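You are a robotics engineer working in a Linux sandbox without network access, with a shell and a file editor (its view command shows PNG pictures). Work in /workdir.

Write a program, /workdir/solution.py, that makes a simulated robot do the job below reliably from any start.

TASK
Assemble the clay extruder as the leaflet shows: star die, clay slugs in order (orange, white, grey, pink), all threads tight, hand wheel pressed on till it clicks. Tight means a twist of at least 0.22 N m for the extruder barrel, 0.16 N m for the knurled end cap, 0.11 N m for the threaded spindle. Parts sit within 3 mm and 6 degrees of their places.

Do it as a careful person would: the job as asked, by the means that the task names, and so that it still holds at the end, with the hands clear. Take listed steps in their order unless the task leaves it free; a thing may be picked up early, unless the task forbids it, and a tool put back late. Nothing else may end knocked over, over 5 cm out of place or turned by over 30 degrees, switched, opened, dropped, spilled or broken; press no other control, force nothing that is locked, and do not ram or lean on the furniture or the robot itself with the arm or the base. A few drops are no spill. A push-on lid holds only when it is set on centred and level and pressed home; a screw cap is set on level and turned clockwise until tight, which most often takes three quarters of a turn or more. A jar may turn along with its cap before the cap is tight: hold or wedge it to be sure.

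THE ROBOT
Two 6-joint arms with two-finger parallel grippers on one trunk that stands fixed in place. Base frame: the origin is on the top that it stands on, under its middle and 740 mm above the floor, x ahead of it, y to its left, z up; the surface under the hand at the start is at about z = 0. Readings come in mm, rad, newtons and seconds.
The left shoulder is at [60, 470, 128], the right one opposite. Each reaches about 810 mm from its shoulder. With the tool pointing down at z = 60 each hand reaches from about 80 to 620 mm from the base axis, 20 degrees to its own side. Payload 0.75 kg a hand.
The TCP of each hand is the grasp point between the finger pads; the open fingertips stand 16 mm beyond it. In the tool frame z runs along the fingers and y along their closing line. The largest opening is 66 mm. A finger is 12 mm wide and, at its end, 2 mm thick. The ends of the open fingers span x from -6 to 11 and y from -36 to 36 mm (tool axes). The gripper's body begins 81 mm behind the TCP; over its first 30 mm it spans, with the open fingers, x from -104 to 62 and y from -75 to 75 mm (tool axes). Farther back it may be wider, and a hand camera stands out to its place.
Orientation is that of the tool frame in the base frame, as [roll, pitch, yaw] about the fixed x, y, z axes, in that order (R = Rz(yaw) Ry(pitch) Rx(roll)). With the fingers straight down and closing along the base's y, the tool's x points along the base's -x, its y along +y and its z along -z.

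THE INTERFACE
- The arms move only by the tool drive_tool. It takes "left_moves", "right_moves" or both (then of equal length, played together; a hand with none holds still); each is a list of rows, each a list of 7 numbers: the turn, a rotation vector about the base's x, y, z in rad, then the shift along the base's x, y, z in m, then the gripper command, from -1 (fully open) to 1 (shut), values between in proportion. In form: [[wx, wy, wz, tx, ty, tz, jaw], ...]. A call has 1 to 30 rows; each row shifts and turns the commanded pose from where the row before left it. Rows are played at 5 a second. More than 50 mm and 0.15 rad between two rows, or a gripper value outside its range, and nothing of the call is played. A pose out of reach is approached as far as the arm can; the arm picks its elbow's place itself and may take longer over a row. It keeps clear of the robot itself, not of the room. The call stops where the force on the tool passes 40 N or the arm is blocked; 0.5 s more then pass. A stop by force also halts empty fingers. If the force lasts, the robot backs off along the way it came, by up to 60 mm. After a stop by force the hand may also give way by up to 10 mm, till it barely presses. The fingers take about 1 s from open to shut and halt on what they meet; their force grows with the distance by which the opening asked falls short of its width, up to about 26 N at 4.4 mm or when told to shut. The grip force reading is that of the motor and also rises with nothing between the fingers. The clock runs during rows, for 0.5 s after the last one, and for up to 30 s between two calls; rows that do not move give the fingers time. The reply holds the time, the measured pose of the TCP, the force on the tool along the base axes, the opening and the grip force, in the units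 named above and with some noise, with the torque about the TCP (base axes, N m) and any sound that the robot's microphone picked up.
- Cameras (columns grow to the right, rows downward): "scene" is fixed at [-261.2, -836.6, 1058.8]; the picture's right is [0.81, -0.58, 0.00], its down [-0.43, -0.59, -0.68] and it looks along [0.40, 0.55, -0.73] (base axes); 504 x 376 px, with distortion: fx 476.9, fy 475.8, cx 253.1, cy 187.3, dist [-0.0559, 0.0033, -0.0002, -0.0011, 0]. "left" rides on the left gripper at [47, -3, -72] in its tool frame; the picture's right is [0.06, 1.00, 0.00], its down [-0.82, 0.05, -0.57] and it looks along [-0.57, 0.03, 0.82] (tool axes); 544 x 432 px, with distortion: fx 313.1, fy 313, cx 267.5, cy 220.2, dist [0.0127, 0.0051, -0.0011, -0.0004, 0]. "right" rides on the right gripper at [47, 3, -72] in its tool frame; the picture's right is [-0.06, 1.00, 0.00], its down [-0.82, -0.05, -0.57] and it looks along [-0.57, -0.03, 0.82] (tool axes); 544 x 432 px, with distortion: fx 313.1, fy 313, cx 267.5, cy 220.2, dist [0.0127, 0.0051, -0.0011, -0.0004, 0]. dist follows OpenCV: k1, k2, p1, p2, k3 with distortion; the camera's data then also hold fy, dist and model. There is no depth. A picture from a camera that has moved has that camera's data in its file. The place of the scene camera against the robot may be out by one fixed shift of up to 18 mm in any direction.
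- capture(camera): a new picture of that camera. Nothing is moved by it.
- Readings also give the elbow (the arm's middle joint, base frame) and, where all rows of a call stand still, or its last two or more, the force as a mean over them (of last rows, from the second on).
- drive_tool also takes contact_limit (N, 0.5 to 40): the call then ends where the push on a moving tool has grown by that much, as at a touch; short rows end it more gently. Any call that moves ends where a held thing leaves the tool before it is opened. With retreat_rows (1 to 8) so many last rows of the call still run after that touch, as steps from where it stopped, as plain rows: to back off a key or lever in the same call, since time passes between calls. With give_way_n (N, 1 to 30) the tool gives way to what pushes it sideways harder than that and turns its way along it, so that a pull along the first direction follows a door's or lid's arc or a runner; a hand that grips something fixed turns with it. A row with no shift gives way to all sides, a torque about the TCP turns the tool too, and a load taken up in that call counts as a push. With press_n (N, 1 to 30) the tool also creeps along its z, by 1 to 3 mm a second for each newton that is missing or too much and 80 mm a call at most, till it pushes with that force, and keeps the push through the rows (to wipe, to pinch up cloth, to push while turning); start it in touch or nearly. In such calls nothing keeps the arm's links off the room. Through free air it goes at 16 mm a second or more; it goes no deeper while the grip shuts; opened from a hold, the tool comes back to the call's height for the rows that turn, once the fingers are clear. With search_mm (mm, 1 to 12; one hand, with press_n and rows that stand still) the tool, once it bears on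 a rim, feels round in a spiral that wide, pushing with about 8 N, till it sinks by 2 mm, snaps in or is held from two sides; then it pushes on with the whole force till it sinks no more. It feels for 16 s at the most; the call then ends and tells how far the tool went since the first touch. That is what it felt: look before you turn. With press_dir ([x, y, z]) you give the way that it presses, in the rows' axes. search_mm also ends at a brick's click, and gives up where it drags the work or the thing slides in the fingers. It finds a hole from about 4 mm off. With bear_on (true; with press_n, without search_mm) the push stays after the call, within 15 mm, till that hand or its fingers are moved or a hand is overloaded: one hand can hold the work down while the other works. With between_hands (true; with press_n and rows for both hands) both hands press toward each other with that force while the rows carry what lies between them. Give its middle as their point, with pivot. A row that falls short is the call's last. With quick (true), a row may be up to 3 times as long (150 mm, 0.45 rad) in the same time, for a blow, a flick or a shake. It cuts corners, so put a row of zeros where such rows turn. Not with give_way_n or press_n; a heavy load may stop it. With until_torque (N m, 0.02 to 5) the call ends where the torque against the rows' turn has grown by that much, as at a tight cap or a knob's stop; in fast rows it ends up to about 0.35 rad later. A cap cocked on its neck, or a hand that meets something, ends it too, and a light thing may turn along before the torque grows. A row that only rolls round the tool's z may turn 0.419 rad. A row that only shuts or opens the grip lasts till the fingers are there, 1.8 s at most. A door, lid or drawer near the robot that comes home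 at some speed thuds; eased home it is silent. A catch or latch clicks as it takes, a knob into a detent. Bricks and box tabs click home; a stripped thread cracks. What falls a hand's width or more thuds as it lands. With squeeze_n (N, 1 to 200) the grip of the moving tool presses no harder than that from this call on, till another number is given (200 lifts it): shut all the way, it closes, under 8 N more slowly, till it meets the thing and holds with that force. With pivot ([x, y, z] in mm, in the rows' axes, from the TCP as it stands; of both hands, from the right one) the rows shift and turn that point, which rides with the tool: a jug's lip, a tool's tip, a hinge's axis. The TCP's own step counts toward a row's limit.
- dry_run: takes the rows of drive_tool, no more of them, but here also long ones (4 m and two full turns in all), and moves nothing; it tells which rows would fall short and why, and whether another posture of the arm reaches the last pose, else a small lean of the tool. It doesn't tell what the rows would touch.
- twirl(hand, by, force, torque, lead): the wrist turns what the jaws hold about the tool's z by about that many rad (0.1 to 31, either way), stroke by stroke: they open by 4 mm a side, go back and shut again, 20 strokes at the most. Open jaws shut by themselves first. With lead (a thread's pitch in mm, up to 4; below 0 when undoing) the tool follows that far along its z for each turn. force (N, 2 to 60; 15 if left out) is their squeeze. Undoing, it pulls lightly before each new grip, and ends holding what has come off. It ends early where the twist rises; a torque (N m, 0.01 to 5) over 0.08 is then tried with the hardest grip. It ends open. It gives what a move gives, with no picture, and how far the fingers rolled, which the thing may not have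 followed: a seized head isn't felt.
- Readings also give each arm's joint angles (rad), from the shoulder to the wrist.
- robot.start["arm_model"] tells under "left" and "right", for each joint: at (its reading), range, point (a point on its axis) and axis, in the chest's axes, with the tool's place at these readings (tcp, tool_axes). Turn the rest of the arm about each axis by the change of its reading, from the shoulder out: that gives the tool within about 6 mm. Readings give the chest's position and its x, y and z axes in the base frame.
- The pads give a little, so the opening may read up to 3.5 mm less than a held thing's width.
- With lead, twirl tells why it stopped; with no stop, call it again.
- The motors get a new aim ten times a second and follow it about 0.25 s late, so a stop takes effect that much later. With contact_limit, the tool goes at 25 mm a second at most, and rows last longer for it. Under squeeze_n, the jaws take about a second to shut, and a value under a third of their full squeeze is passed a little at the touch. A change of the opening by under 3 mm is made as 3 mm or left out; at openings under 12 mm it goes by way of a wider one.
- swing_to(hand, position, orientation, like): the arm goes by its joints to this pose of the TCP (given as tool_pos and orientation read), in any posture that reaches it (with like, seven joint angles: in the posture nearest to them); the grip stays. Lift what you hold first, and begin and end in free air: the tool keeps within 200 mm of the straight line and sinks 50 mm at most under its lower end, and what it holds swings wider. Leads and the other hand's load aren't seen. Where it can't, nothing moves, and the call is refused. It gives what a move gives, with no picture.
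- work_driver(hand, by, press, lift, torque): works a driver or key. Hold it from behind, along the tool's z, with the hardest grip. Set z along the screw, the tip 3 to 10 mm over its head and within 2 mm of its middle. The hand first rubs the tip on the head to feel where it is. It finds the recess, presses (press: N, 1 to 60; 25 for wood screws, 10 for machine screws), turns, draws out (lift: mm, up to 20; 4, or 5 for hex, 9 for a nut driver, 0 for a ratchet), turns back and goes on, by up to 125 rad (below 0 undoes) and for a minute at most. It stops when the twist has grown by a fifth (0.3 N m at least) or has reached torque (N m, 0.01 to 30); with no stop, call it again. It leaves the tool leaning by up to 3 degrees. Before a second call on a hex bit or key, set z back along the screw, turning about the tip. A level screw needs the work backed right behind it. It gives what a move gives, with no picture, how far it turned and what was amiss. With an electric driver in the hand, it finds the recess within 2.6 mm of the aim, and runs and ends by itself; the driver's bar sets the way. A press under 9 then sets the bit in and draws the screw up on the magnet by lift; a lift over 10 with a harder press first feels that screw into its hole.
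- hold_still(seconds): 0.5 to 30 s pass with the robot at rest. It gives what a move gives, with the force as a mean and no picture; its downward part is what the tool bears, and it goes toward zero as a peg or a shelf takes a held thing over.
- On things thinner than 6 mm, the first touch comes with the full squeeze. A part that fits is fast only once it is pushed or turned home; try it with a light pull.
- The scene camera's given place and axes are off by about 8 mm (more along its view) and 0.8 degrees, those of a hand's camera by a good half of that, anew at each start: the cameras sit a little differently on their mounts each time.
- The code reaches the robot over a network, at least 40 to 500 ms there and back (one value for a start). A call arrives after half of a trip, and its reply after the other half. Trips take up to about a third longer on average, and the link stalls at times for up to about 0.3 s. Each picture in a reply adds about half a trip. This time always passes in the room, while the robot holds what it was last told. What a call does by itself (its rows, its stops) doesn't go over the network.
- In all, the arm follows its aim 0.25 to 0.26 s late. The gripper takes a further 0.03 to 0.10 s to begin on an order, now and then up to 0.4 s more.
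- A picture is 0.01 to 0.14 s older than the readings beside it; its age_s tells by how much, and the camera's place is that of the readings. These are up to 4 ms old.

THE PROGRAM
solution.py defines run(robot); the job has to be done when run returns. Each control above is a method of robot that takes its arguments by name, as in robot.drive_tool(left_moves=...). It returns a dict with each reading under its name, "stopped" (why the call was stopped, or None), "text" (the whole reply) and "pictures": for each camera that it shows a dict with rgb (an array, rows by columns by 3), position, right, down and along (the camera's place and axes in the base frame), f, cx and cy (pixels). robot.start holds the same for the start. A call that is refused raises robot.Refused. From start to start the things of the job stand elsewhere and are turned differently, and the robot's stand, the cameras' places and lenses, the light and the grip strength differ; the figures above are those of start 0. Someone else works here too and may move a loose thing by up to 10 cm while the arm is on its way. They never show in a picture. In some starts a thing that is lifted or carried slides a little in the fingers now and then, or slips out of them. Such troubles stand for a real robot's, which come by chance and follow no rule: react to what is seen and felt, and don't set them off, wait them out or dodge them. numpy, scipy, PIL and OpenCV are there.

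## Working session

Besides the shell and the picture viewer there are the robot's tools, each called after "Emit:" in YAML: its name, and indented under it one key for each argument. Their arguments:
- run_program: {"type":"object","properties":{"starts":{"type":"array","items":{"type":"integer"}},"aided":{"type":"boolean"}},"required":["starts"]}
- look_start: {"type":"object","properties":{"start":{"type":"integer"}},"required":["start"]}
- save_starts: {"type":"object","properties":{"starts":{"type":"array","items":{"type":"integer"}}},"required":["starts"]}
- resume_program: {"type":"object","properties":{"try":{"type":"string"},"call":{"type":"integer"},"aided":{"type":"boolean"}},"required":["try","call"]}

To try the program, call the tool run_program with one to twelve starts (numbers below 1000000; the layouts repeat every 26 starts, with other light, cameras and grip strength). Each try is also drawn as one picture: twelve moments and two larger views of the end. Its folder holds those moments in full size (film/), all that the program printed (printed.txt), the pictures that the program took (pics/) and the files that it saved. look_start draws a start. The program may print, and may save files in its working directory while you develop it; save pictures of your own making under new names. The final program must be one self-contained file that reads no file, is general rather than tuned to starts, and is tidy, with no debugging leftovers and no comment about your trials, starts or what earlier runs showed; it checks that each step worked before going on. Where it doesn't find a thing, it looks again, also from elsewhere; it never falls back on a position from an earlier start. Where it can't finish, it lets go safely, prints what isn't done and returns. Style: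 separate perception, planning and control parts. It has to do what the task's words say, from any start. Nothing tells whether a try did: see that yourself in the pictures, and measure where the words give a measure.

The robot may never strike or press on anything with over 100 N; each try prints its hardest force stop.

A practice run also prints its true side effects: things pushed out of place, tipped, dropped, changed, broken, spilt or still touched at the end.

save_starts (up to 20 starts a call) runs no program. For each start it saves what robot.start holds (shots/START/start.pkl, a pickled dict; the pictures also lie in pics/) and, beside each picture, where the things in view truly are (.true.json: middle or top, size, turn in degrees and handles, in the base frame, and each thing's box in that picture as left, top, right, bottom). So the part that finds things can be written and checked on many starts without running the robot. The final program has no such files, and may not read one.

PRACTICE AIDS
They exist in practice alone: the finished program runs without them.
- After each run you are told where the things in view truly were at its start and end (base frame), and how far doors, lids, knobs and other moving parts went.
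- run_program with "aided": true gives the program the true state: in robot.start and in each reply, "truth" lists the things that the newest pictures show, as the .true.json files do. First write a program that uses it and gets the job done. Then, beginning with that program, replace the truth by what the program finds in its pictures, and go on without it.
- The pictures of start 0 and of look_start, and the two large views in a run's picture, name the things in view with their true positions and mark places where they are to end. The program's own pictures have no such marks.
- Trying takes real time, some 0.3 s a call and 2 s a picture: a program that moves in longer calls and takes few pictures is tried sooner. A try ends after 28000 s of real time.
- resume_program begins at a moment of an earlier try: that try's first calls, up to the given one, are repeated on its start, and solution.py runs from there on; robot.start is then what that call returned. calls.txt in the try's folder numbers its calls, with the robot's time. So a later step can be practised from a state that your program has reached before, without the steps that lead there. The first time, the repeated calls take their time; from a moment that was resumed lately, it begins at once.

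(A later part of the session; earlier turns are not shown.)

Emit:
run_program:
  starts: [13,15,16,18,20,21,3,8]
  aided: true

```text
start 13: the program ran to its end; ended at 1527 s after 685 calls; force stops 1, the hardest at 42 N; side effects: none; picture: runs/040_start13/film.png
truly, at the start (base frame, mm): cast extruder stand middle [351.0, -50.0, 31.0], turned -90.0 degrees; six-sided die holder middle [291.0, 110.0, 27.0], turned -90.0 degrees; star die middle [159.0, 7.0, 5.0], turned -93.0 degrees; orange clay slug middle [112.0, -353.0, 8.0], turned -92.0 degrees; white clay slug middle [262.0, -233.0, 17.0], turned -166.0 degrees; grey clay slug middle [185.0, -338.0, 8.0], turned 99.0 degrees; pink clay slug middle [499.0, -116.0, 17.0], turned 25.0 degrees; extruder piston middle [356.0, -323.0, 18.0], turned 25.0 degrees; extruder barrel middle [471.0, -51.0, 26.0], turned -91.0 degrees; knurled end cap middle [433.0, -176.0, 21.0], turned 22.0 degrees; threaded spindle middle [508.0, -288.0, 20.0], turned -103.0 degrees; hand wheel middle [525.0, 223.0, 19.0], turned 22.0 degrees; square die middle [291.0, 275.0, 14.0], turned -90.0 degrees; terracotta pinch bowl middle [666.0, 453.0, 26.0], turned -90.0 degrees; spindle block middle [441.0, -320.0, 32.0], turned -90.0 degrees; extruder ware board middle [371.0, -50.0, 5.0], turned -90.0 degrees
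truly, at the end (base frame, mm): cast extruder stand middle [277.0, -132.0, 31.0], turned -91.0 degrees; six-sided die holder middle [277.0, -132.0, 55.0], turned -92.0 degrees; extruder barrel middle [277.0, -132.0, 110.0], turned -18.0 degrees; knurled end cap middle [277.0, -132.0, 159.0], turned 42.0 degrees; threaded spindle middle [277.0, -132.0, 200.0], turned 3.0 degrees; hand wheel middle [277.0, -132.0, 252.0], turned -104.0 degrees; spindle block middle [438.0, -321.0, 32.0], turned -90.0 degrees; square die middle [290.0, 274.0, 14.0], turned -90.0 degrees; sealed red paint pot middle [666.0, -477.0, 31.0], turned -78.0 degrees; terracotta pinch bowl middle [666.0, 453.0, 26.0], turned -90.0 degrees
Trouble with 'put the grey slug in': stopped in row 11 (right hand): the force on the tool passed its limit at 42 N (the readings are from after the stop); the commanded pose is now the measured one
The extruder is assembled.

start 15: the program ran to its end; ended at 1353 s after 707 calls; force stops 0; side effects: none; picture: runs/040_start15/film.png
truly, at the start (base frame, mm): cast extruder stand middle [362.0, 61.0, 31.0], turned -1.0 degrees; six-sided die holder middle [291.0, 160.0, 27.0], turned -90.0 degrees; star die middle [224.0, 249.0, 14.0], turned 101.0 degrees; orange clay slug middle [242.0, -70.0, 17.0], turned -5.0 degrees; white clay slug middle [216.0, -314.0, 17.0], turned 26.0 degrees; grey clay slug middle [297.0, -249.0, 17.0], turned -45.0 degrees; pink clay slug middle [344.0, -169.0, 17.0], turned 31.0 degrees; extruder piston middle [350.0, -392.0, 18.0], turned -152.0 degrees; extruder barrel middle [456.0, -80.0, 26.0], turned 177.0 degrees; knurled end cap middle [409.0, -171.0, 21.0], turned -39.0 degrees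; threaded spindle middle [379.0, -319.0, 20.0], turned -67.0 degrees; hand wheel middle [408.0, 359.0, 19.0], turned -160.0 degrees; extruder ware board middle [371.0, 0.0, 5.0], turned -90.0 degrees; spindle block middle [441.0, -270.0, 32.0], turned -90.0 degrees; square die middle [291.0, 325.0, 14.0], turned -90.0 degrees; clay extruder leaflet middle [645.0, 28.0, 133.0], turned -90.0 degrees
truly, at the end (base frame, mm): cast extruder stand middle [290.0, -138.0, 31.0], turned 10.0 degrees; six-sided die holder middle [290.0, -138.0, 55.0], turned -112.0 degrees; extruder barrel middle [290.0, -138.0, 110.0], turned -162.0 degrees; knurled end cap middle [290.0, -138.0, 159.0], turned -32.0 degrees; hand wheel middle [290.0, -138.0, 252.0], turned 132.0 degrees; square die middle [290.0, 324.0, 14.0], turned -90.0 degrees; spindle block middle [437.0, -273.0, 32.0], turned -90.0 degrees; sealed red paint pot middle [666.0, -427.0, 31.0], turned -78.0 degrees; terracotta pinch bowl middle [666.0, 503.0, 26.0], turned -90.0 degrees
Trouble with 'bring the stand within reach': the orange slug slipped out of the right hand
Trouble with 'put the pink slug in': the fingers closed to 0 mm, which is not the width of the pink slug
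Trouble with 'screw the spindle tight': the spindle slipped out of the right hand
The extruder is assembled.

start 16: the program ran to its end; ended at 1435 s after 687 calls; force stops 0; side effects: none; picture: runs/040_start16/film.png
truly, at the start (base frame, mm): cast extruder stand middle [355.0, 166.0, 31.0], turned 174.0 degrees; six-sided die holder middle [133.0, 183.0, 18.0], turned -95.0 degrees; star die middle [241.0, 61.0, 14.0], turned -16.0 degrees; white clay slug middle [320.0, -321.0, 17.0], turned -126.0 degrees; grey clay slug middle [124.0, -27.0, 8.0], turned 121.0 degrees; pink clay slug middle [461.0, -84.0, 17.0], turned 35.0 degrees; extruder piston middle [356.0, -254.0, 18.0], turned -155.0 degrees; extruder barrel middle [470.0, 142.0, 26.0], turned 137.0 degrees; knurled end cap middle [362.0, -169.0, 21.0], turned 50.0 degrees; threaded spindle middle [487.0, -359.0, 20.0], turned -47.0 degrees; hand wheel middle [360.0, 332.0, 19.0], turned -52.0 degrees; spindle block middle [441.0, -270.0, 32.0], turned -90.0 degrees; extruder ware board middle [371.0, 0.0, 5.0], turned -90.0 degrees; square die middle [291.0, 325.0, 14.0], turned -90.0 degrees; clay extruder leaflet middle [644.0, 0.0, 133.0], turned -90.0 degrees
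truly, at the end (base frame, mm): cast extruder stand middle [305.0, -143.0, 31.0], turned 159.0 degrees; six-sided die holder middle [306.0, -143.0, 55.0], turned -142.0 degrees; extruder barrel middle [306.0, -143.0, 110.0], turned -180.0 degrees; knurled end cap middle [306.0, -143.0, 159.0], turned 59.0 degrees; threaded spindle middle [306.0, -143.0, 200.0], turned -12.0 degrees; hand wheel middle [306.0, -143.0, 252.0], turned -125.0 degrees; square die middle [291.0, 323.0, 14.0], turned -90.0 degrees; spindle block middle [439.0, -274.0, 32.0], turned -90.0 degrees; sealed red paint pot middle [666.0, -427.0, 31.0], turned -78.0 degrees; terracotta pinch bowl middle [666.0, 503.0, 26.0], turned -90.0 degrees
The extruder is assembled.

start 18: the program ran to its end; ended at 1537 s after 681 calls; force stops 0; side effects: none; picture: runs/040_start18/film.png
truly, at the start (base frame, mm): cast extruder stand middle [356.0, -40.0, 31.0], turned 84.0 degrees; six-sided die holder middle [288.0, 83.0, 27.0], turned -88.0 degrees; star die middle [228.0, 189.0, 14.0], turned -80.0 degrees; orange clay slug middle [205.0, 52.0, 17.0], turned -169.0 degrees; white clay slug middle [263.0, -268.0, 17.0], turned -86.0 degrees; grey clay slug middle [311.0, -369.0, 17.0], turned -58.0 degrees; pink clay slug middle [378.0, -250.0, 17.0], turned -48.0 degrees; extruder piston middle [357.0, -444.0, 18.0], turned -2.0 degrees; extruder barrel middle [503.0, 3.0, 26.0], turned 114.0 degrees; knurled end cap middle [346.0, -184.0, 21.0], turned 167.0 degrees; threaded spindle middle [416.0, -438.0, 20.0], turned 101.0 degrees; hand wheel middle [431.0, 222.0, 19.0], turned 24.0 degrees; extruder ware board middle [372.0, -75.0, 5.0], turned -88.0 degrees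; square die middle [283.0, 248.0, 14.0], turned -88.0 degrees; clay extruder leaflet middle [644.0, -50.0, 133.0], turned -90.0 degrees; spindle block middle [449.0, -343.0, 32.0], turned -88.0 degrees
truly, at the end (base frame, mm): cast extruder stand middle [304.0, -154.0, 31.0], turned 82.0 degrees; six-sided die holder middle [304.0, -154.0, 55.0], turned -100.0 degrees; extruder barrel middle [304.0, -154.0, 110.0], turned 44.0 degrees; knurled end cap middle [304.0, -154.0, 159.0], turned 175.0 degrees; threaded spindle middle [304.0, -154.0, 200.0], turned 122.0 degrees; hand wheel middle [304.0, -154.0, 252.0], turned -37.0 degrees; spindle block middle [444.0, -345.0, 32.0], turned -86.0 degrees; square die middle [283.0, 247.0, 14.0], turned -88.0 degrees; sealed red paint pot middle [666.0, -477.0, 31.0], turned -78.0 degrees; terracotta pinch bowl middle [666.0, 453.0, 26.0], turned -90.0 degrees
Trouble with 'screw the spindle tight': the spindle does not go into the block
The extruder is assembled.

start 20: the program ran to its end; ended at 1285 s after 663 calls; force stops 0; side effects: none; picture: runs/040_start20/film.png
truly, at the start (base frame, mm): cast extruder stand middle [351.0, 0.0, 31.0], turned -90.0 degrees; six-sided die holder middle [291.0, 160.0, 27.0], turned -90.0 degrees; star die middle [241.0, -21.0, 14.0], turned -28.0 degrees; orange clay slug middle [236.0, -91.0, 17.0], turned -71.0 degrees; white clay slug middle [113.0, -98.0, 8.0], turned 99.0 degrees; grey clay slug middle [319.0, -161.0, 17.0], turned -105.0 degrees; pink clay slug middle [392.0, 112.0, 17.0], turned 178.0 degrees; extruder piston middle [339.0, -403.0, 18.0], turned -12.0 degrees; extruder barrel middle [497.0, 8.0, 26.0], turned 16.0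 degrees; knurled end cap middle [503.0, -158.0, 21.0], turned -20.0 degrees; threaded spindle middle [567.0, -228.0, 14.0], turned -122.0 degrees; hand wheel middle [493.0, 231.0, 19.0], turned 8.0 degrees; spindle block middle [441.0, -270.0, 32.0], turned -90.0 degrees; extruder ware board middle [371.0, 0.0, 5.0], turned -90.0 degrees; square die middle [291.0, 325.0, 14.0], turned -90.0 degrees; clay extruder leaflet middle [644.0, 0.0, 133.0], turned -90.0 degrees
truly, at the end (base frame, mm): cast extruder stand middle [336.0, -135.0, 31.0], turned -92.0 degrees; six-sided die holder middle [336.0, -135.0, 55.0], turned -154.0 degrees; extruder barrel middle [336.0, -135.0, 110.0], turned 102.0 degrees; knurled end cap middle [336.0, -135.0, 159.0], turned 22.0 degrees; threaded spindle middle [336.0, -135.0, 200.0], turned 30.0 degrees; hand wheel middle [336.0, -135.0, 252.0], turned -67.0 degrees; square die middle [291.0, 324.0, 14.0], turned -90.0 degrees; spindle block middle [439.0, -273.0, 32.0], turned -90.0 degrees; sealed red paint pot middle [666.0, -427.0, 31.0], turned -78.0 degrees
Trouble with 'press the hand wheel on': the wheel slipped out of the left hand
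The extruder is assembled.

start 21: the program ran to its end; ended at 1496 s after 761 calls; force stops 0; side effects: none; picture: runs/040_start21/film.png
truly, at the start (base frame, mm): cast extruder stand middle [360.0, 19.0, 31.0], turned -7.0 degrees; six-sided die holder middle [289.0, 169.0, 27.0], turned -92.0 degrees; star die middle [195.0, -56.0, 13.0], turned 126.0 degrees; orange clay slug middle [254.0, -63.0, 17.0], turned 8.0 degrees; white clay slug middle [233.0, -396.0, 17.0], turned -151.0 degrees; grey clay slug middle [215.0, -175.0, 17.0], turned 134.0 degrees; pink clay slug middle [509.0, -30.0, 17.0], turned 14.0 degrees; extruder piston middle [330.0, -293.0, 18.0], turned 10.0 degrees; extruder barrel middle [499.0, 109.0, 26.0], turned -130.0 degrees; knurled end cap middle [419.0, -140.0, 21.0], turned 29.0 degrees; threaded spindle middle [521.0, -260.0, 16.0], turned 17.0 degrees; hand wheel middle [389.0, 346.0, 19.0], turned 156.0 degrees; spindle block middle [427.0, -265.0, 32.0], turned -92.0 degrees; extruder ware board middle [364.0, 7.0, 5.0], turned -92.0 degrees; square die middle [293.0, 334.0, 14.0], turned -92.0 degrees; clay extruder leaflet middle [644.0, 0.0, 133.0], turned -90.0 degrees
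truly, at the end (base frame, mm): cast extruder stand middle [290.0, -123.0, 31.0], turned 11.0 degrees; six-sided die holder middle [289.0, -123.0, 55.0], turned -170.0 degrees; extruder barrel middle [290.0, -123.0, 110.0], turned -33.0 degrees; knurled end cap middle [290.0, -123.0, 159.0], turned 40.0 degrees; hand wheel middle [290.0, -123.0, 252.0], turned 98.0 degrees; square die middle [293.0, 333.0, 14.0], turned -92.0 degrees; spindle block middle [424.0, -268.0, 32.0], turned -91.0 degrees; terracotta pinch bowl middle [666.0, 503.0, 26.0], turned -90.0 degrees; sealed red paint pot middle [666.0, -427.0, 31.0], turned -78.0 degrees
Trouble with 'put the star die in': no hand can take the star die where it lies
Trouble with 'put the star die in': no hand can take the star die where it lies
Trouble with 'put the star die in': no hand can take the star die where it lies
Trouble with 'put the star die in': no hand can take the star die where it lies
Trouble with 'put the white slug in': the white slug slipped out of the right hand
The extruder is assembled.

start 3: the program ran to its end; ended at 1752 s after 826 calls; force stops 0; side effects: none; picture: runs/040_start3/film.png
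truly, at the start (base frame, mm): cast extruder stand middle [351.0, 0.0, 31.0], turned -90.0 degrees; six-sided die holder middle [291.0, 160.0, 27.0], turned -90.0 degrees; star die middle [235.0, 294.0, 14.0], turned 85.0 degrees; orange clay slug middle [297.0, -108.0, 17.0], turned -175.0 degrees; white clay slug middle [221.0, -77.0, 17.0], turned 49.0 degrees; grey clay slug middle [208.0, -262.0, 17.0], turned -169.0 degrees; pink clay slug middle [371.0, -130.0, 17.0], turned 77.0 degrees; extruder piston middle [327.0, -287.0, 18.0], turned 103.0 degrees; extruder barrel middle [439.0, 105.0, 26.0], turned 8.0 degrees; knurled end cap middle [452.0, 5.0, 21.0], turned 93.0 degrees; threaded spindle middle [379.0, -306.0, 20.0], turned -92.0 degrees; hand wheel middle [448.0, 221.0, 19.0], turned -113.0 degrees; extruder ware board middle [371.0, 0.0, 5.0], turned -90.0 degrees; spindle block middle [441.0, -270.0, 32.0], turned -90.0 degrees; clay extruder leaflet middle [644.0, 0.0, 133.0], turned -90.0 degrees; square die middle [291.0, 325.0, 14.0], turned -90.0 degrees
truly, at the end (base frame, mm): cast extruder stand middle [318.0, -164.0, 31.0], turned -91.0 degrees; six-sided die holder middle [318.0, -164.0, 55.0], turned -152.0 degrees; extruder barrel middle [318.0, -164.0, 110.0], turned -14.0 degrees; knurled end cap middle [318.0, -164.0, 159.0], turned 25.0 degrees; threaded spindle middle [318.0, -164.0, 200.0], turned -25.0 degrees; hand wheel middle [318.0, -164.0, 252.0], turned 177.0 degrees; square die middle [290.0, 324.0, 14.0], turned -90.0 degrees; spindle block middle [438.0, -273.0, 32.0], turned -90.0 degrees; sealed red paint pot middle [666.0, -427.0, 31.0], turned -78.0 degrees
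Trouble with 'put the star die in': the star die slipped out of the right hand
Trouble with 'screw the spindle tight': the spindle does not go into the block
The extruder is assembled.

start 8: the program ran to its end; ended at 1769 s after 956 calls; force stops 0; side effects: none; picture: runs/040_start8/film.png
truly, at the start (base frame, mm): cast extruder stand middle [301.0, 0.0, 31.0], turned -90.0 degrees; six-sided die holder middle [83.0, 88.0, 18.0], turned 31.0 degrees; star die middle [166.0, 85.0, 14.0], turned -100.0 degrees; orange clay slug middle [149.0, -240.0, 14.0], turned 1.0 degrees; white clay slug middle [178.0, -347.0, 17.0], turned 163.0 degrees; grey clay slug middle [255.0, -207.0, 17.0], turned 151.0 degrees; pink clay slug middle [404.0, -50.0, 17.0], turned -57.0 degrees; extruder piston middle [279.0, -345.0, 18.0], turned -133.0 degrees; extruder barrel middle [404.0, 56.0, 26.0], turned 165.0 degrees; knurled end cap middle [312.0, -199.0, 21.0], turned 98.0 degrees; threaded spindle middle [319.0, -285.0, 20.0], turned 116.0 degrees; hand wheel middle [373.0, 328.0, 19.0], turned -25.0 degrees; extruder ware board middle [321.0, 0.0, 5.0], turned -90.0 degrees; spindle block middle [391.0, -270.0, 32.0], turned -90.0 degrees; clay extruder leaflet middle [594.0, 0.0, 133.0], turned -90.0 degrees; square die middle [241.0, 325.0, 14.0], turned -90.0 degrees
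truly, at the end (base frame, mm): cast extruder stand middle [224.0, -99.0, 31.0], turned -89.0 degrees; six-sided die holder middle [225.0, -99.0, 55.0], turned -29.0 degrees; star die middle [224.0, -101.0, 66.0], turned 177.0 degrees; orange clay slug middle [148.0, -241.0, 14.0], turned 0.0 degrees; white clay slug middle [177.0, -348.0, 17.0], turned 163.0 degrees; grey clay slug middle [254.0, -208.0, 17.0], turned 151.0 degrees; pink clay slug middle [403.0, -51.0, 17.0], turned -57.0 degrees; extruder piston middle [278.0, -346.0, 18.0], turned -133.0 degrees; extruder barrel middle [269.0, -28.0, 42.0], turned 159.0 degrees; knurled end cap middle [311.0, -200.0, 21.0], turned 98.0 degrees; threaded spindle middle [319.0, -286.0, 20.0], turned 97.0 degrees; hand wheel middle [372.0, 327.0, 19.0], turned -25.0 degrees; square die middle [240.0, 324.0, 14.0], turned -90.0 degrees; spindle block middle [390.0, -271.0, 32.0], turned -90.0 degrees; sealed red paint pot middle [616.0, -427.0, 31.0], turned -78.0 degrees; terracotta pinch bowl middle [616.0, 503.0, 26.0], turned -90.0 degrees
Trouble with 'bring the stand within reach': the barrel slipped out of the left hand
Trouble with 'screw the barrel tight': the barrel does not reach its thread
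Trouble with 'screw the barrel tight': the barrel is not on the holder
Trouble with 'screw the barrel tight': the barrel is not on the holder
Trouble with 'screw the barrel tight': the barrel is not on the holder
Trouble with 'screw the barrel tight': the barrel is not on the holder
Trouble with 'screw the barrel tight': the barrel is not on the holder
Trouble with 'screw the barrel tight': the barrel is not on the holder
Trouble with 'screw the barrel tight': the barrel is not on the holder
Not done: screw the barrel tight; put the orange slug in; put the white slug in; put the grey slug in; put the pink slug in; put the piston in; screw the cap tight; screw the spindle tight; press the hand wheel on
```

```bash
cd /workdir/dev; ls; wc -l src/*; python3 sm.py 040 2>&1 | head -150
```

```text
ba.py
ba2.py
base0.py
build.py
c.py
chk.py
data.py
devlog.py
e1.py
e2.py
e3.py
e4.py
e5.py
ed.py
fing.py
fing2.py
fit.py
g4.py
g5.py
geo.py
geo2.py
geo3.py
harness.py
kin.py
lib.py
log.txt
m.py
mon.sh
mont.py
off.py
sfm.py
sm.py
src
src_ctx3
src_ctx5
src_ctx7
ss.py
stats.py
t1.py
t10.py
t11.py
t12.py
t13.py
t14.py
t2.py
t3.py
t4.py
t5.py
t6.py
t7.py
t8.py
t9.py
tc.py
tc2.py
td.py
tp.py
u1.py
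u2.py
x1.py
x2.py
x3.py
x4.py
x5.py
x6.py
x7.py
x8.py
y1.py
z1.py
   184 src/10_geometry.py
    80 src/20_robot.py
    73 src/30_things.py
   228 src/40_views.py
   107 src/45_fit.py
   319 src/50_find.py
    49 src/55_measure.py
   424 src/60_plan.py
   163 src/70_arm.py
   262 src/80_job.py
   323 src/90_assembly.py
  2212 total
040_start3 done 13 t 1746.9 relay 12 setdown 13 push 1 flip 1 surv 0 near 3 tw 0.39 0.34 0.33 tube 0/.94 -3/.90 -2/.87 -2/.82 -1/.82 -2/.73 wheel -1.28
      TROUBLE put the star die in the star die slipped out of the right hand
      TROUBLE screw the spindle tight the spindle does not go into the block
040_start8 done 4 t 325.5 relay 3 setdown 4 push 1 flip 0 surv 12 near 1 tw  tube 3/.42 wheel 
      #48 HEARD thud
      TROUBLE bring the stand within reach the barrel slipped out of the left hand
      TROUBLE screw the barrel tight the barrel does not reach its thread
      #257 HEARD thud
      TROUBLE screw the barrel tight the barrel is not on the holder
      TROUBLE screw the barrel tight the barrel is not on the holder
      TROUBLE screw the barrel tight the barrel is not on the holder
      TROUBLE screw the barrel tight the barrel is not on the holder
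      TROUBLE screw the barrel tight the barrel is not on the holder
      TROUBLE screw the barrel tight the barrel is not on the holder
      TROUBLE screw the barrel tight the barrel is not on the holder
   => Not done: screw the barrel tight; put the orange slug in; put the white slug in; put the grey slug in; put the
040_start13 done 13 t 1521.0 relay 7 setdown 9 push 1 flip 1 surv 0 near 1 tw 0.35 0.39 0.28 tube 3/.90 -3/.80 -2/.81 -2/.74 -2/.73 -2/.71 wheel -0.71
      SLID barrel
      #337 HEARD thud
      TROUBLE put the grey slug in stopped in row 11 (right hand): the force on the tool passed its limit at 42 N (the readings are from after the stop); the commanded pose is 
040_start15 done 13 t 1348.5 relay 9 setdown 8 push 1 flip 0 surv 0 near 1 tw 0.36 0.40 0.39 tube 2/.95 -4/.87 -2/.87 -2/.83 -2/.75 -1/.69 wheel 0.04
      TROUBLE bring the stand within reach the orange slug slipped out of the right hand
      TROUBLE put the pink slug in the fingers closed to 0 mm, which is not the width of the pink slug
      TROUBLE screw the spindle tight the spindle slipped out of the right hand
040_start16 done 13 t 1429.7 relay 10 setdown 11 push 2 flip 1 surv 0 near 2 tw 0.42 0.39 0.24 tube 3/.95 -6/.77 -2/.77 0/.77 1/.77 0/.73 wheel 0.57
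040_start18 done 13 t 1530.6 relay 11 setdown 10 push 1 flip 1 surv 0 near 2 tw 0.37 0.39 0.24 tube 2/.95 -5/.81 -4/.84 -3/.80 -2/.76 -1/.68 wheel -0.55
      TROUBLE screw the spindle tight the spindle does not go into the block
040_start20 done 13 t 1279.7 relay 8 setdown 11 push 1 flip 1 surv 0 near 1 tw 0.39 0.37 0.27 tube 1/.95 -2/.90 -1/.89 -2/.87 -1/.84 -4/.70 wheel 1.07
      #296 HEARD thud
      SLID white slug
      TROUBLE press the hand wheel on the wheel slipped out of the left hand
040_start21 done 13 t 1490.2 relay 16 setdown 8 push 1 flip 0 surv 0 near 1 tw 0.42 0.40 0.27 tube 1/.94 -4/.83 -3/.85 -2/.81 -3/.79 -2/.73 wheel -1.44
      TROUBLE put the star die in no hand can take the star die where it lies
      TROUBLE put the star die in no hand can take the star die where it lies
      TROUBLE put the star die in no hand can take the star die where it lies
      TROUBLE put the star die in no hand can take the star die where it lies
      TROUBLE put the white slug in the white slug slipped out of the right hand
```

```bash
cd /workdir/dev; cat src/90_assembly.py
```

```text
# ======================================================================================
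# Control: the steps of the leaflet
# ======================================================================================

STROKE = 2.5  # the wrist rolls from minus this to this for each stroke on a thread
TRIES = 8


class Assembly(Handling):
    def place_stand(self):
        """Slides the stand to where the fitting arm gets upright over it, after clearing its way."""
        scene = self.scene
        for _ in range(16):
            start = scene.poses["stand"][:3, 3]
            if can_build(scene, self.fitter.kin, start):
                scene.reserved = np.array([[*start[:2], 95]])
                return
            goal, in_way = plan_slide(scene, self.fitter.kin)
            L('slide', start, goal, in_way)  #DEV
            scene.reserved = np.c_[np.linspace(start, goal, 8)[:, :2], np.full(8, 95)]
            if in_way:
                self.relay(in_way[0])
            else:
                self.push_stand(goal)
        raise Trouble("the stand could not be brought within reach")

    def push_stand(self, goal):
        scene = self.scene
        kin, tool, way = plan_push(scene, self.kins, goal)
        arm = self.arm_of(kin)
        arm.set_jaw(0)
        self.travel(arm, shifted(tool, HOVER * UP))
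        seen = self.close_look(arm, "stand", scene.poses["stand"])
        if seen is None:
            return
        tool = shifted(tool, (seen - scene.poses["stand"])[:3, 3])
        scene.move("stand", seen)
        arm.glide(shifted(tool, 22 * UP))
        arm.settle(shifted(tool, 12 * UP), within=2.0)
        arm.glide(tool)
        end, start, way = shifted(tool, way + POCKET_PLAY * unit(way)), arm.tool[:3, 3], unit(way)
        for _ in range(int(np.linalg.norm(end[:3, 3] - start) / 20) + 2):
            left = (end - arm.tool)[:3, 3] @ way
            if left < 10:
                break
            step = shifted(end, -max(0.0, left - 30) * way + (arm.tool - end)[2, 3] * UP)
            arm.glide(step, pace=8.0, press_n=4, press_dir=[0, 0, -1])
            L('  push', left, rd(arm), np.degrees(arm.tool[:2, 2]))  #DEV
        gone = (arm.tool[:3, 3] - start) @ way
        arm.still(10, press_n=1, press_dir=way.tolist())
        L('  eased', rd(arm), np.degrees(arm.tool[:2, 2]))  #DEV
        scene.move("stand", shifted(seen, max(0.0, gone - POCKET_PLAY) * way))
        over = shifted(pose(arm.tool[:3, 3], tool[:3, :3]), 50 * UP)
        for _ in range(2):
            arm.glide(over)
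            L('  out', rd(arm), np.degrees(arm.tool[:2, 2]))  #DEV
        self.look_near("stand")
        self.just_found = None

    def offer(self, name, height):
        """Fetches a part and holds it at some height over the top of its base."""
        arm, base = self.fitter, PARTS[name].base
        spins = yaw_of(self.scene.poses["stand"]) + (30 + 60 * np.arange(6)) * DEG if name == "holder" else SPINS
        for _ in range(4):
            self.fetch(name)
            place = self.aim(arm, base, [rot_z(spin) for spin in spins])
            if held_squarely(name, arm.held):
                return self.lower(arm, place, height)
            L('SLID', name)  #DEV
            self.set_down(arm)
        raise Trouble(f"the {name} keeps sliding in the fingers")

    def come_about(self, name, foot, turn=0.0):
        """Brings the open fingers down about a part whose foot is at some point of the extruder's axis."""
        arm = self.fitter
        tool = pose(foot, rot_z(arm.kin.bearing(foot)[0] + turn)) @ inverse(hold_from_above(name, 0))
        arm.set_jaw(opening_for(name))
        self.travel(arm, shifted(tool, 45 * UP))
        arm.glide(shifted(tool, 12 * UP))
        arm.settle(tool, within=0.8)

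    def height_over_seat(self, name):
        return self.fitter.carried[2, 3] - self.scene.seat(name)[2, 3]

    def gauge(self, name):
        """Measures in a picture how far a part of the extruder stands above its seat."""
        scene, view = self.scene, self.fitter.look()
        T, support = fit_mounted(scene, name, view, (1.5, 1.5, 2.5, 0, 0, 0))
        L('  gauge', name, (T - scene.seat(name))[:3, 3], 'was %.1f' % scene.assembled[name], '%.2f' % support, tr(self, name))  #DEV
        show(view, [(SHAPES[name], T)], 'gauge_' + name)  #DEV
        if support > 0.2:
            scene.mount(name, T[2, 3] - scene.seat(name)[2, 3])
        return scene.assembled[name]

    def seat_holder(self):
        """Lowers the holder's hexagon into the stand, turning it on the rim until it drops."""
        arm = self.fitter
        self.offer("holder", 2)
        arm.press(4)
        for _ in range(32):
            L('  holder', self.height_over_seat('holder'), rd(arm))  #DEV
            if self.height_over_seat("holder") < 13:
                break
            arm.turn(0.039, 0.02, rest=2, press_n=4)
        else:
            raise Trouble("the holder does not go into the stand")
        self.release(arm, 40)
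        self.scene.mount("holder")
        arm.still(2)
        if self.gauge("holder") > 2.5:
            raise Trouble("the holder has stuck above its seat")
        self.scene.mount("holder")

    def peek(self, name):
        """Looks down a part's tube and tells whether the part lies at its seat."""
        arm, scene = self.fitter, self.scene
        self.travel(arm, plan_peek(scene, arm.kin, scene.top(PARTS[name].base), self.spheres(arm)))
        view = arm.look()
        L('  peek', name, tr(self, name))  #DEV
        show(view, [(SHAPES[name], scene.seat(name))], 'peek_' + name)  #DEV
        above = height_in_tube(scene, name, view)
        return above is not None and -11 < above < 8

    def nudge(self, name, turn):
        """Closes the fingers over a tube's mouth, which rights a part that has caught there; tells whether one has."""
        arm = self.fitter
        self.come_about(name, self.scene.top(PARTS[name].base) + (2.5 - PARTS[name].tips) * UP, turn)
        arm.grip(0, squeeze_n=4)
        caught = arm.opening > 10
        L('NUDGE', name, arm.opening, tr(self, name))  #DEV
        arm.grip(opening_for(name))
        arm.glide(backed_off(arm.tool, 25))
        return caught

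    def drop_in(self, name):
        """Lets the die, a slug or the piston slide down into its tube; one that was lost may be in there already."""
        scene, offered = self.scene, name in self.scene.poses
        if offered:
            self.offer(name, 2 - min(PARTS[name].tips + 0.5, 4.5))
            self.release(self.fitter, 25)
            scene.remove(name)
        for turn in (90, 0, -90, 45, -45):
            if self.peek(name):
                return scene.mount(name)
            if not self.nudge(name, turn * DEG):
                break
        else:
            raise Trouble(f"the {name} sticks in the mouth of the {PARTS[name].base}")
        if offered:
            self.look_for([name], self.survey())
        if name in scene.poses or not offered:
            raise Trouble(f"the {name} is not in the {PARTS[name].base}")
        print(f"The {name} went into the {PARTS[name].base}, but is not seen to lie flat at its seat.")
        scene.mount(name)

    def start_thread(self, name):
        """Sets a threaded part on the start of its thread."""
        arm, thread = self.fitter, THREADS[name]
        self.offer(name, 2)
        arm.press(4)
        L('  rests', self.height_over_seat(name), rd(arm))  #DEV
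        if self.height_over_seat(name) > thread.travel + 2.2:
            raise Trouble(f"the {name} does not reach its thread")
        above = min(thread.travel, max(0.0, self.height_over_seat(name) + 1.5))
        if name == "spindle":  # it would tip before its thread has caught
            above -= (STROKE - arm.joints[5]) * thread.pitch / (2 * np.pi)
            arm.turn(STROKE - arm.joints[5], 0.14)
        self.release(arm, 0)
        self.scene.mount(name, above)

    def take_thread(self, name):
        """Winds the open hand back and closes it on the extruder's axis; tells how far the part has yet to go."""
        arm, scene = self.fitter, self.scene
        arm.grip(opening_for(name))
        arm.roll(-STROKE)
        above = self.gauge(name)
        axes = turn_onto(arm.tool[:3, 2], -UP) @ arm.tool[:3, :3]
        arm.settle(pose(shifted(scene.poses[name], (FINGERTIP + PARTS[name].tips) * UP)[:3, 3], axes), within=0.8)
        arm.grip(0, squeeze_n=15)
        if arm.opening < PARTS[name].width - 5:
            scene.remove(name)
            raise Trouble(f"the {name} is not on the {PARTS[name].base}")
        return above

    def tighten(self, name, friction):
        """Twists a seated part with the hardest grip until it is firm or the fingers slip; tells the twist that it took."""
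        arm, twists, most = self.fitter, [], 0.0
        arm.grip(0, squeeze_n=200)
        while len(twists) < 24 and most < THREADS[name].firm:
            arm.roll(arm.joints[5] + 0.035, rest=2)
            twists.append(arm.twist - friction)
            most = max(most, np.median([0, 0, *twists][-3:]))
        L('  twists', np.array(twists), 'friction %.2f most %.2f' % (friction, most), tr(self, name))  #DEV
        return most

    def run_down(self, name):
        """Turns a part down its thread, stroke by stroke, until it is tight; False if it only spins at its seat."""
        arm, scene, thread = self.fitter, self.scene, THREADS[name]
        frictions, stiff, idle = [], False, 0
        for _ in range(14):
            above = self.take_thread(name)
            if stiff and above > 2.5:
                raise Trouble(f"the {name} jams {above:.0f} mm above its seat")
            if stiff and self.tighten(name, np.median(frictions or 0.07)) > 1.05 * thread.tight:
                return True
            start = arm.joints[5]
            stiff = arm.roll(STROKE, 0.3, until_torque=0.09)
            L('  stroke', arm.joints[5] - start, stiff, rd(arm))  #DEV
            scene.mount(name, max(0.0, above - (arm.joints[5] - start) * thread.pitch / (2 * np.pi)))
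            frictions += [] if stiff else [arm.twist]
            idle += above < 2 and not stiff
            if idle == 3:
                return False
        raise Trouble(f"the {name} does not get tight")

    def turn_over(self, name):
        """Takes off a part whose thread does not catch. Only one of the barrel's like ends does: it is the other."""
        arm, T = self.fitter, self.scene.poses[name]
        if PARTS[name].either_way_up:
            T = upended(name, T)
            self.scene.ends_known.add(name)
        L('TURN OVER', name, tr(self, name))  #DEV
        arm.grip(0, squeeze_n=PARTS[name].squeeze)
        self.lift(arm, name, inverse(arm.tool) @ T)
        self.set_down(arm)

    def screw_in(self, name):
        """Screws a part tight. One that was lost may have fallen into its place."""
        arm, scene = self.fitter, self.scene
        if name not in scene.poses:
            scene.mount(name, THREADS[name].travel / 2)
        for _ in range(3):
            if name in scene.assembled:
                self.come_about(name, scene.poses[name][:3, 3] + 3 * UP)
            else:
                self.start_thread(name)
            if self.run_down(name):
                scene.mount(name)
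                arm.grip(opening_for(name))
                return arm.glide(backed_off(arm.tool, 45))
            self.turn_over(name)
        raise Trouble(f"the thread of the {name} does not catch")

    def press_level(self, force):
        """Presses straight down and takes out the lean that the load gives the hand."""
        arm = self.fitter
        level = pose(arm.tool[:3, 3], turn_onto(arm.tool[:3, 2], -UP) @ arm.tool[:3, :3])
        arm.play(np.linspace(0, arm.posture(level) - arm.joints, 3)[1:], 5, press_n=force, press_dir=[0, 0, -1])
        L('  press', force, self.height_over_seat('wheel'), rd(arm), arm.reply.get('heard'))  #DEV

    def snap_on_wheel(self):
        arm = self.fitter
        self.offer("wheel", 2)
        arm.press(3)
        if self.height_over_seat("wheel") > 6:
            raise Trouble("the wheel does not go over the spindle's end")
        for force in range(9, 31, 3):
            self.press_level(force)
            clicked = any(word in str(arm.reply.get("heard")) for word in ("snap", "click"))
            if clicked:
                break
        for easing in (*range(force - 5, 2, -5), 1):
            self.press_level(easing)
        if not clicked:
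            raise Trouble("the wheel did not click")
        self.release(arm, 45)
        self.scene.mount("wheel")
        arm.still(2)
        self.gauge("wheel")

    def steps(self):
        """What is to be done, in order: the words for it and the means."""
        yield "find the parts", self.get_bearings
        yield "bring the stand within reach", self.place_stand
        yield "seat the die holder", self.seat_holder
        for name in list(PARTS)[1:-1]:
            if name in THREADS:
                yield f"screw the {name} tight", partial(self.screw_in, name)
            else:
                yield f"put the {name} in", partial(self.drop_in, name)
        yield "press the hand wheel on", self.snap_on_wheel

    def recover(self):
        """Frees the hands and looks where the loose things are now."""
        self.let_go()
        if "board" in self.scene.poses:
            views = self.survey()
            keep_views(self, views, 'recover')  #DEV
            self.look_for(self.scene.loose(), views)

    def attempt(self, words, step, failures):
        """Does a step, and tries it again after trouble; tells whether it was done."""
        for number in range(TRIES):
            try:
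                if number:
                    self.recover()
                step()
                return True
            except failures as trouble:
                print(f"Trouble with '{words}': {trouble}")
                L('TROUBLE', words, trouble, traceback.format_exc() if not isinstance(trouble, Trouble) else '')  #DEV
        return False


def run(robot):
    robot = Spy(robot)  #DEV
    job, failures = Assembly(robot), (Trouble, robot.Refused)
    job = dev_job(job)  #DEV
    steps = list(job.steps())
    steps = steps[job.done:]  #DEV
    while steps and job.attempt(*steps[0], failures):
        dev_done(job, steps[0][0])  #DEV
        del steps[0]
    for attitudes in (("standing", "lying", "as held"), ("lying", "as held")):
        try:
            job.let_go(attitudes)
            break
        except failures as trouble:
            print(f"Trouble with taking the hands clear: {trouble}")
    dev_end(job)  #DEV
    print("Not done: " + "; ".join(words for words, _ in steps) if steps else "The extruder is assembled.")
```

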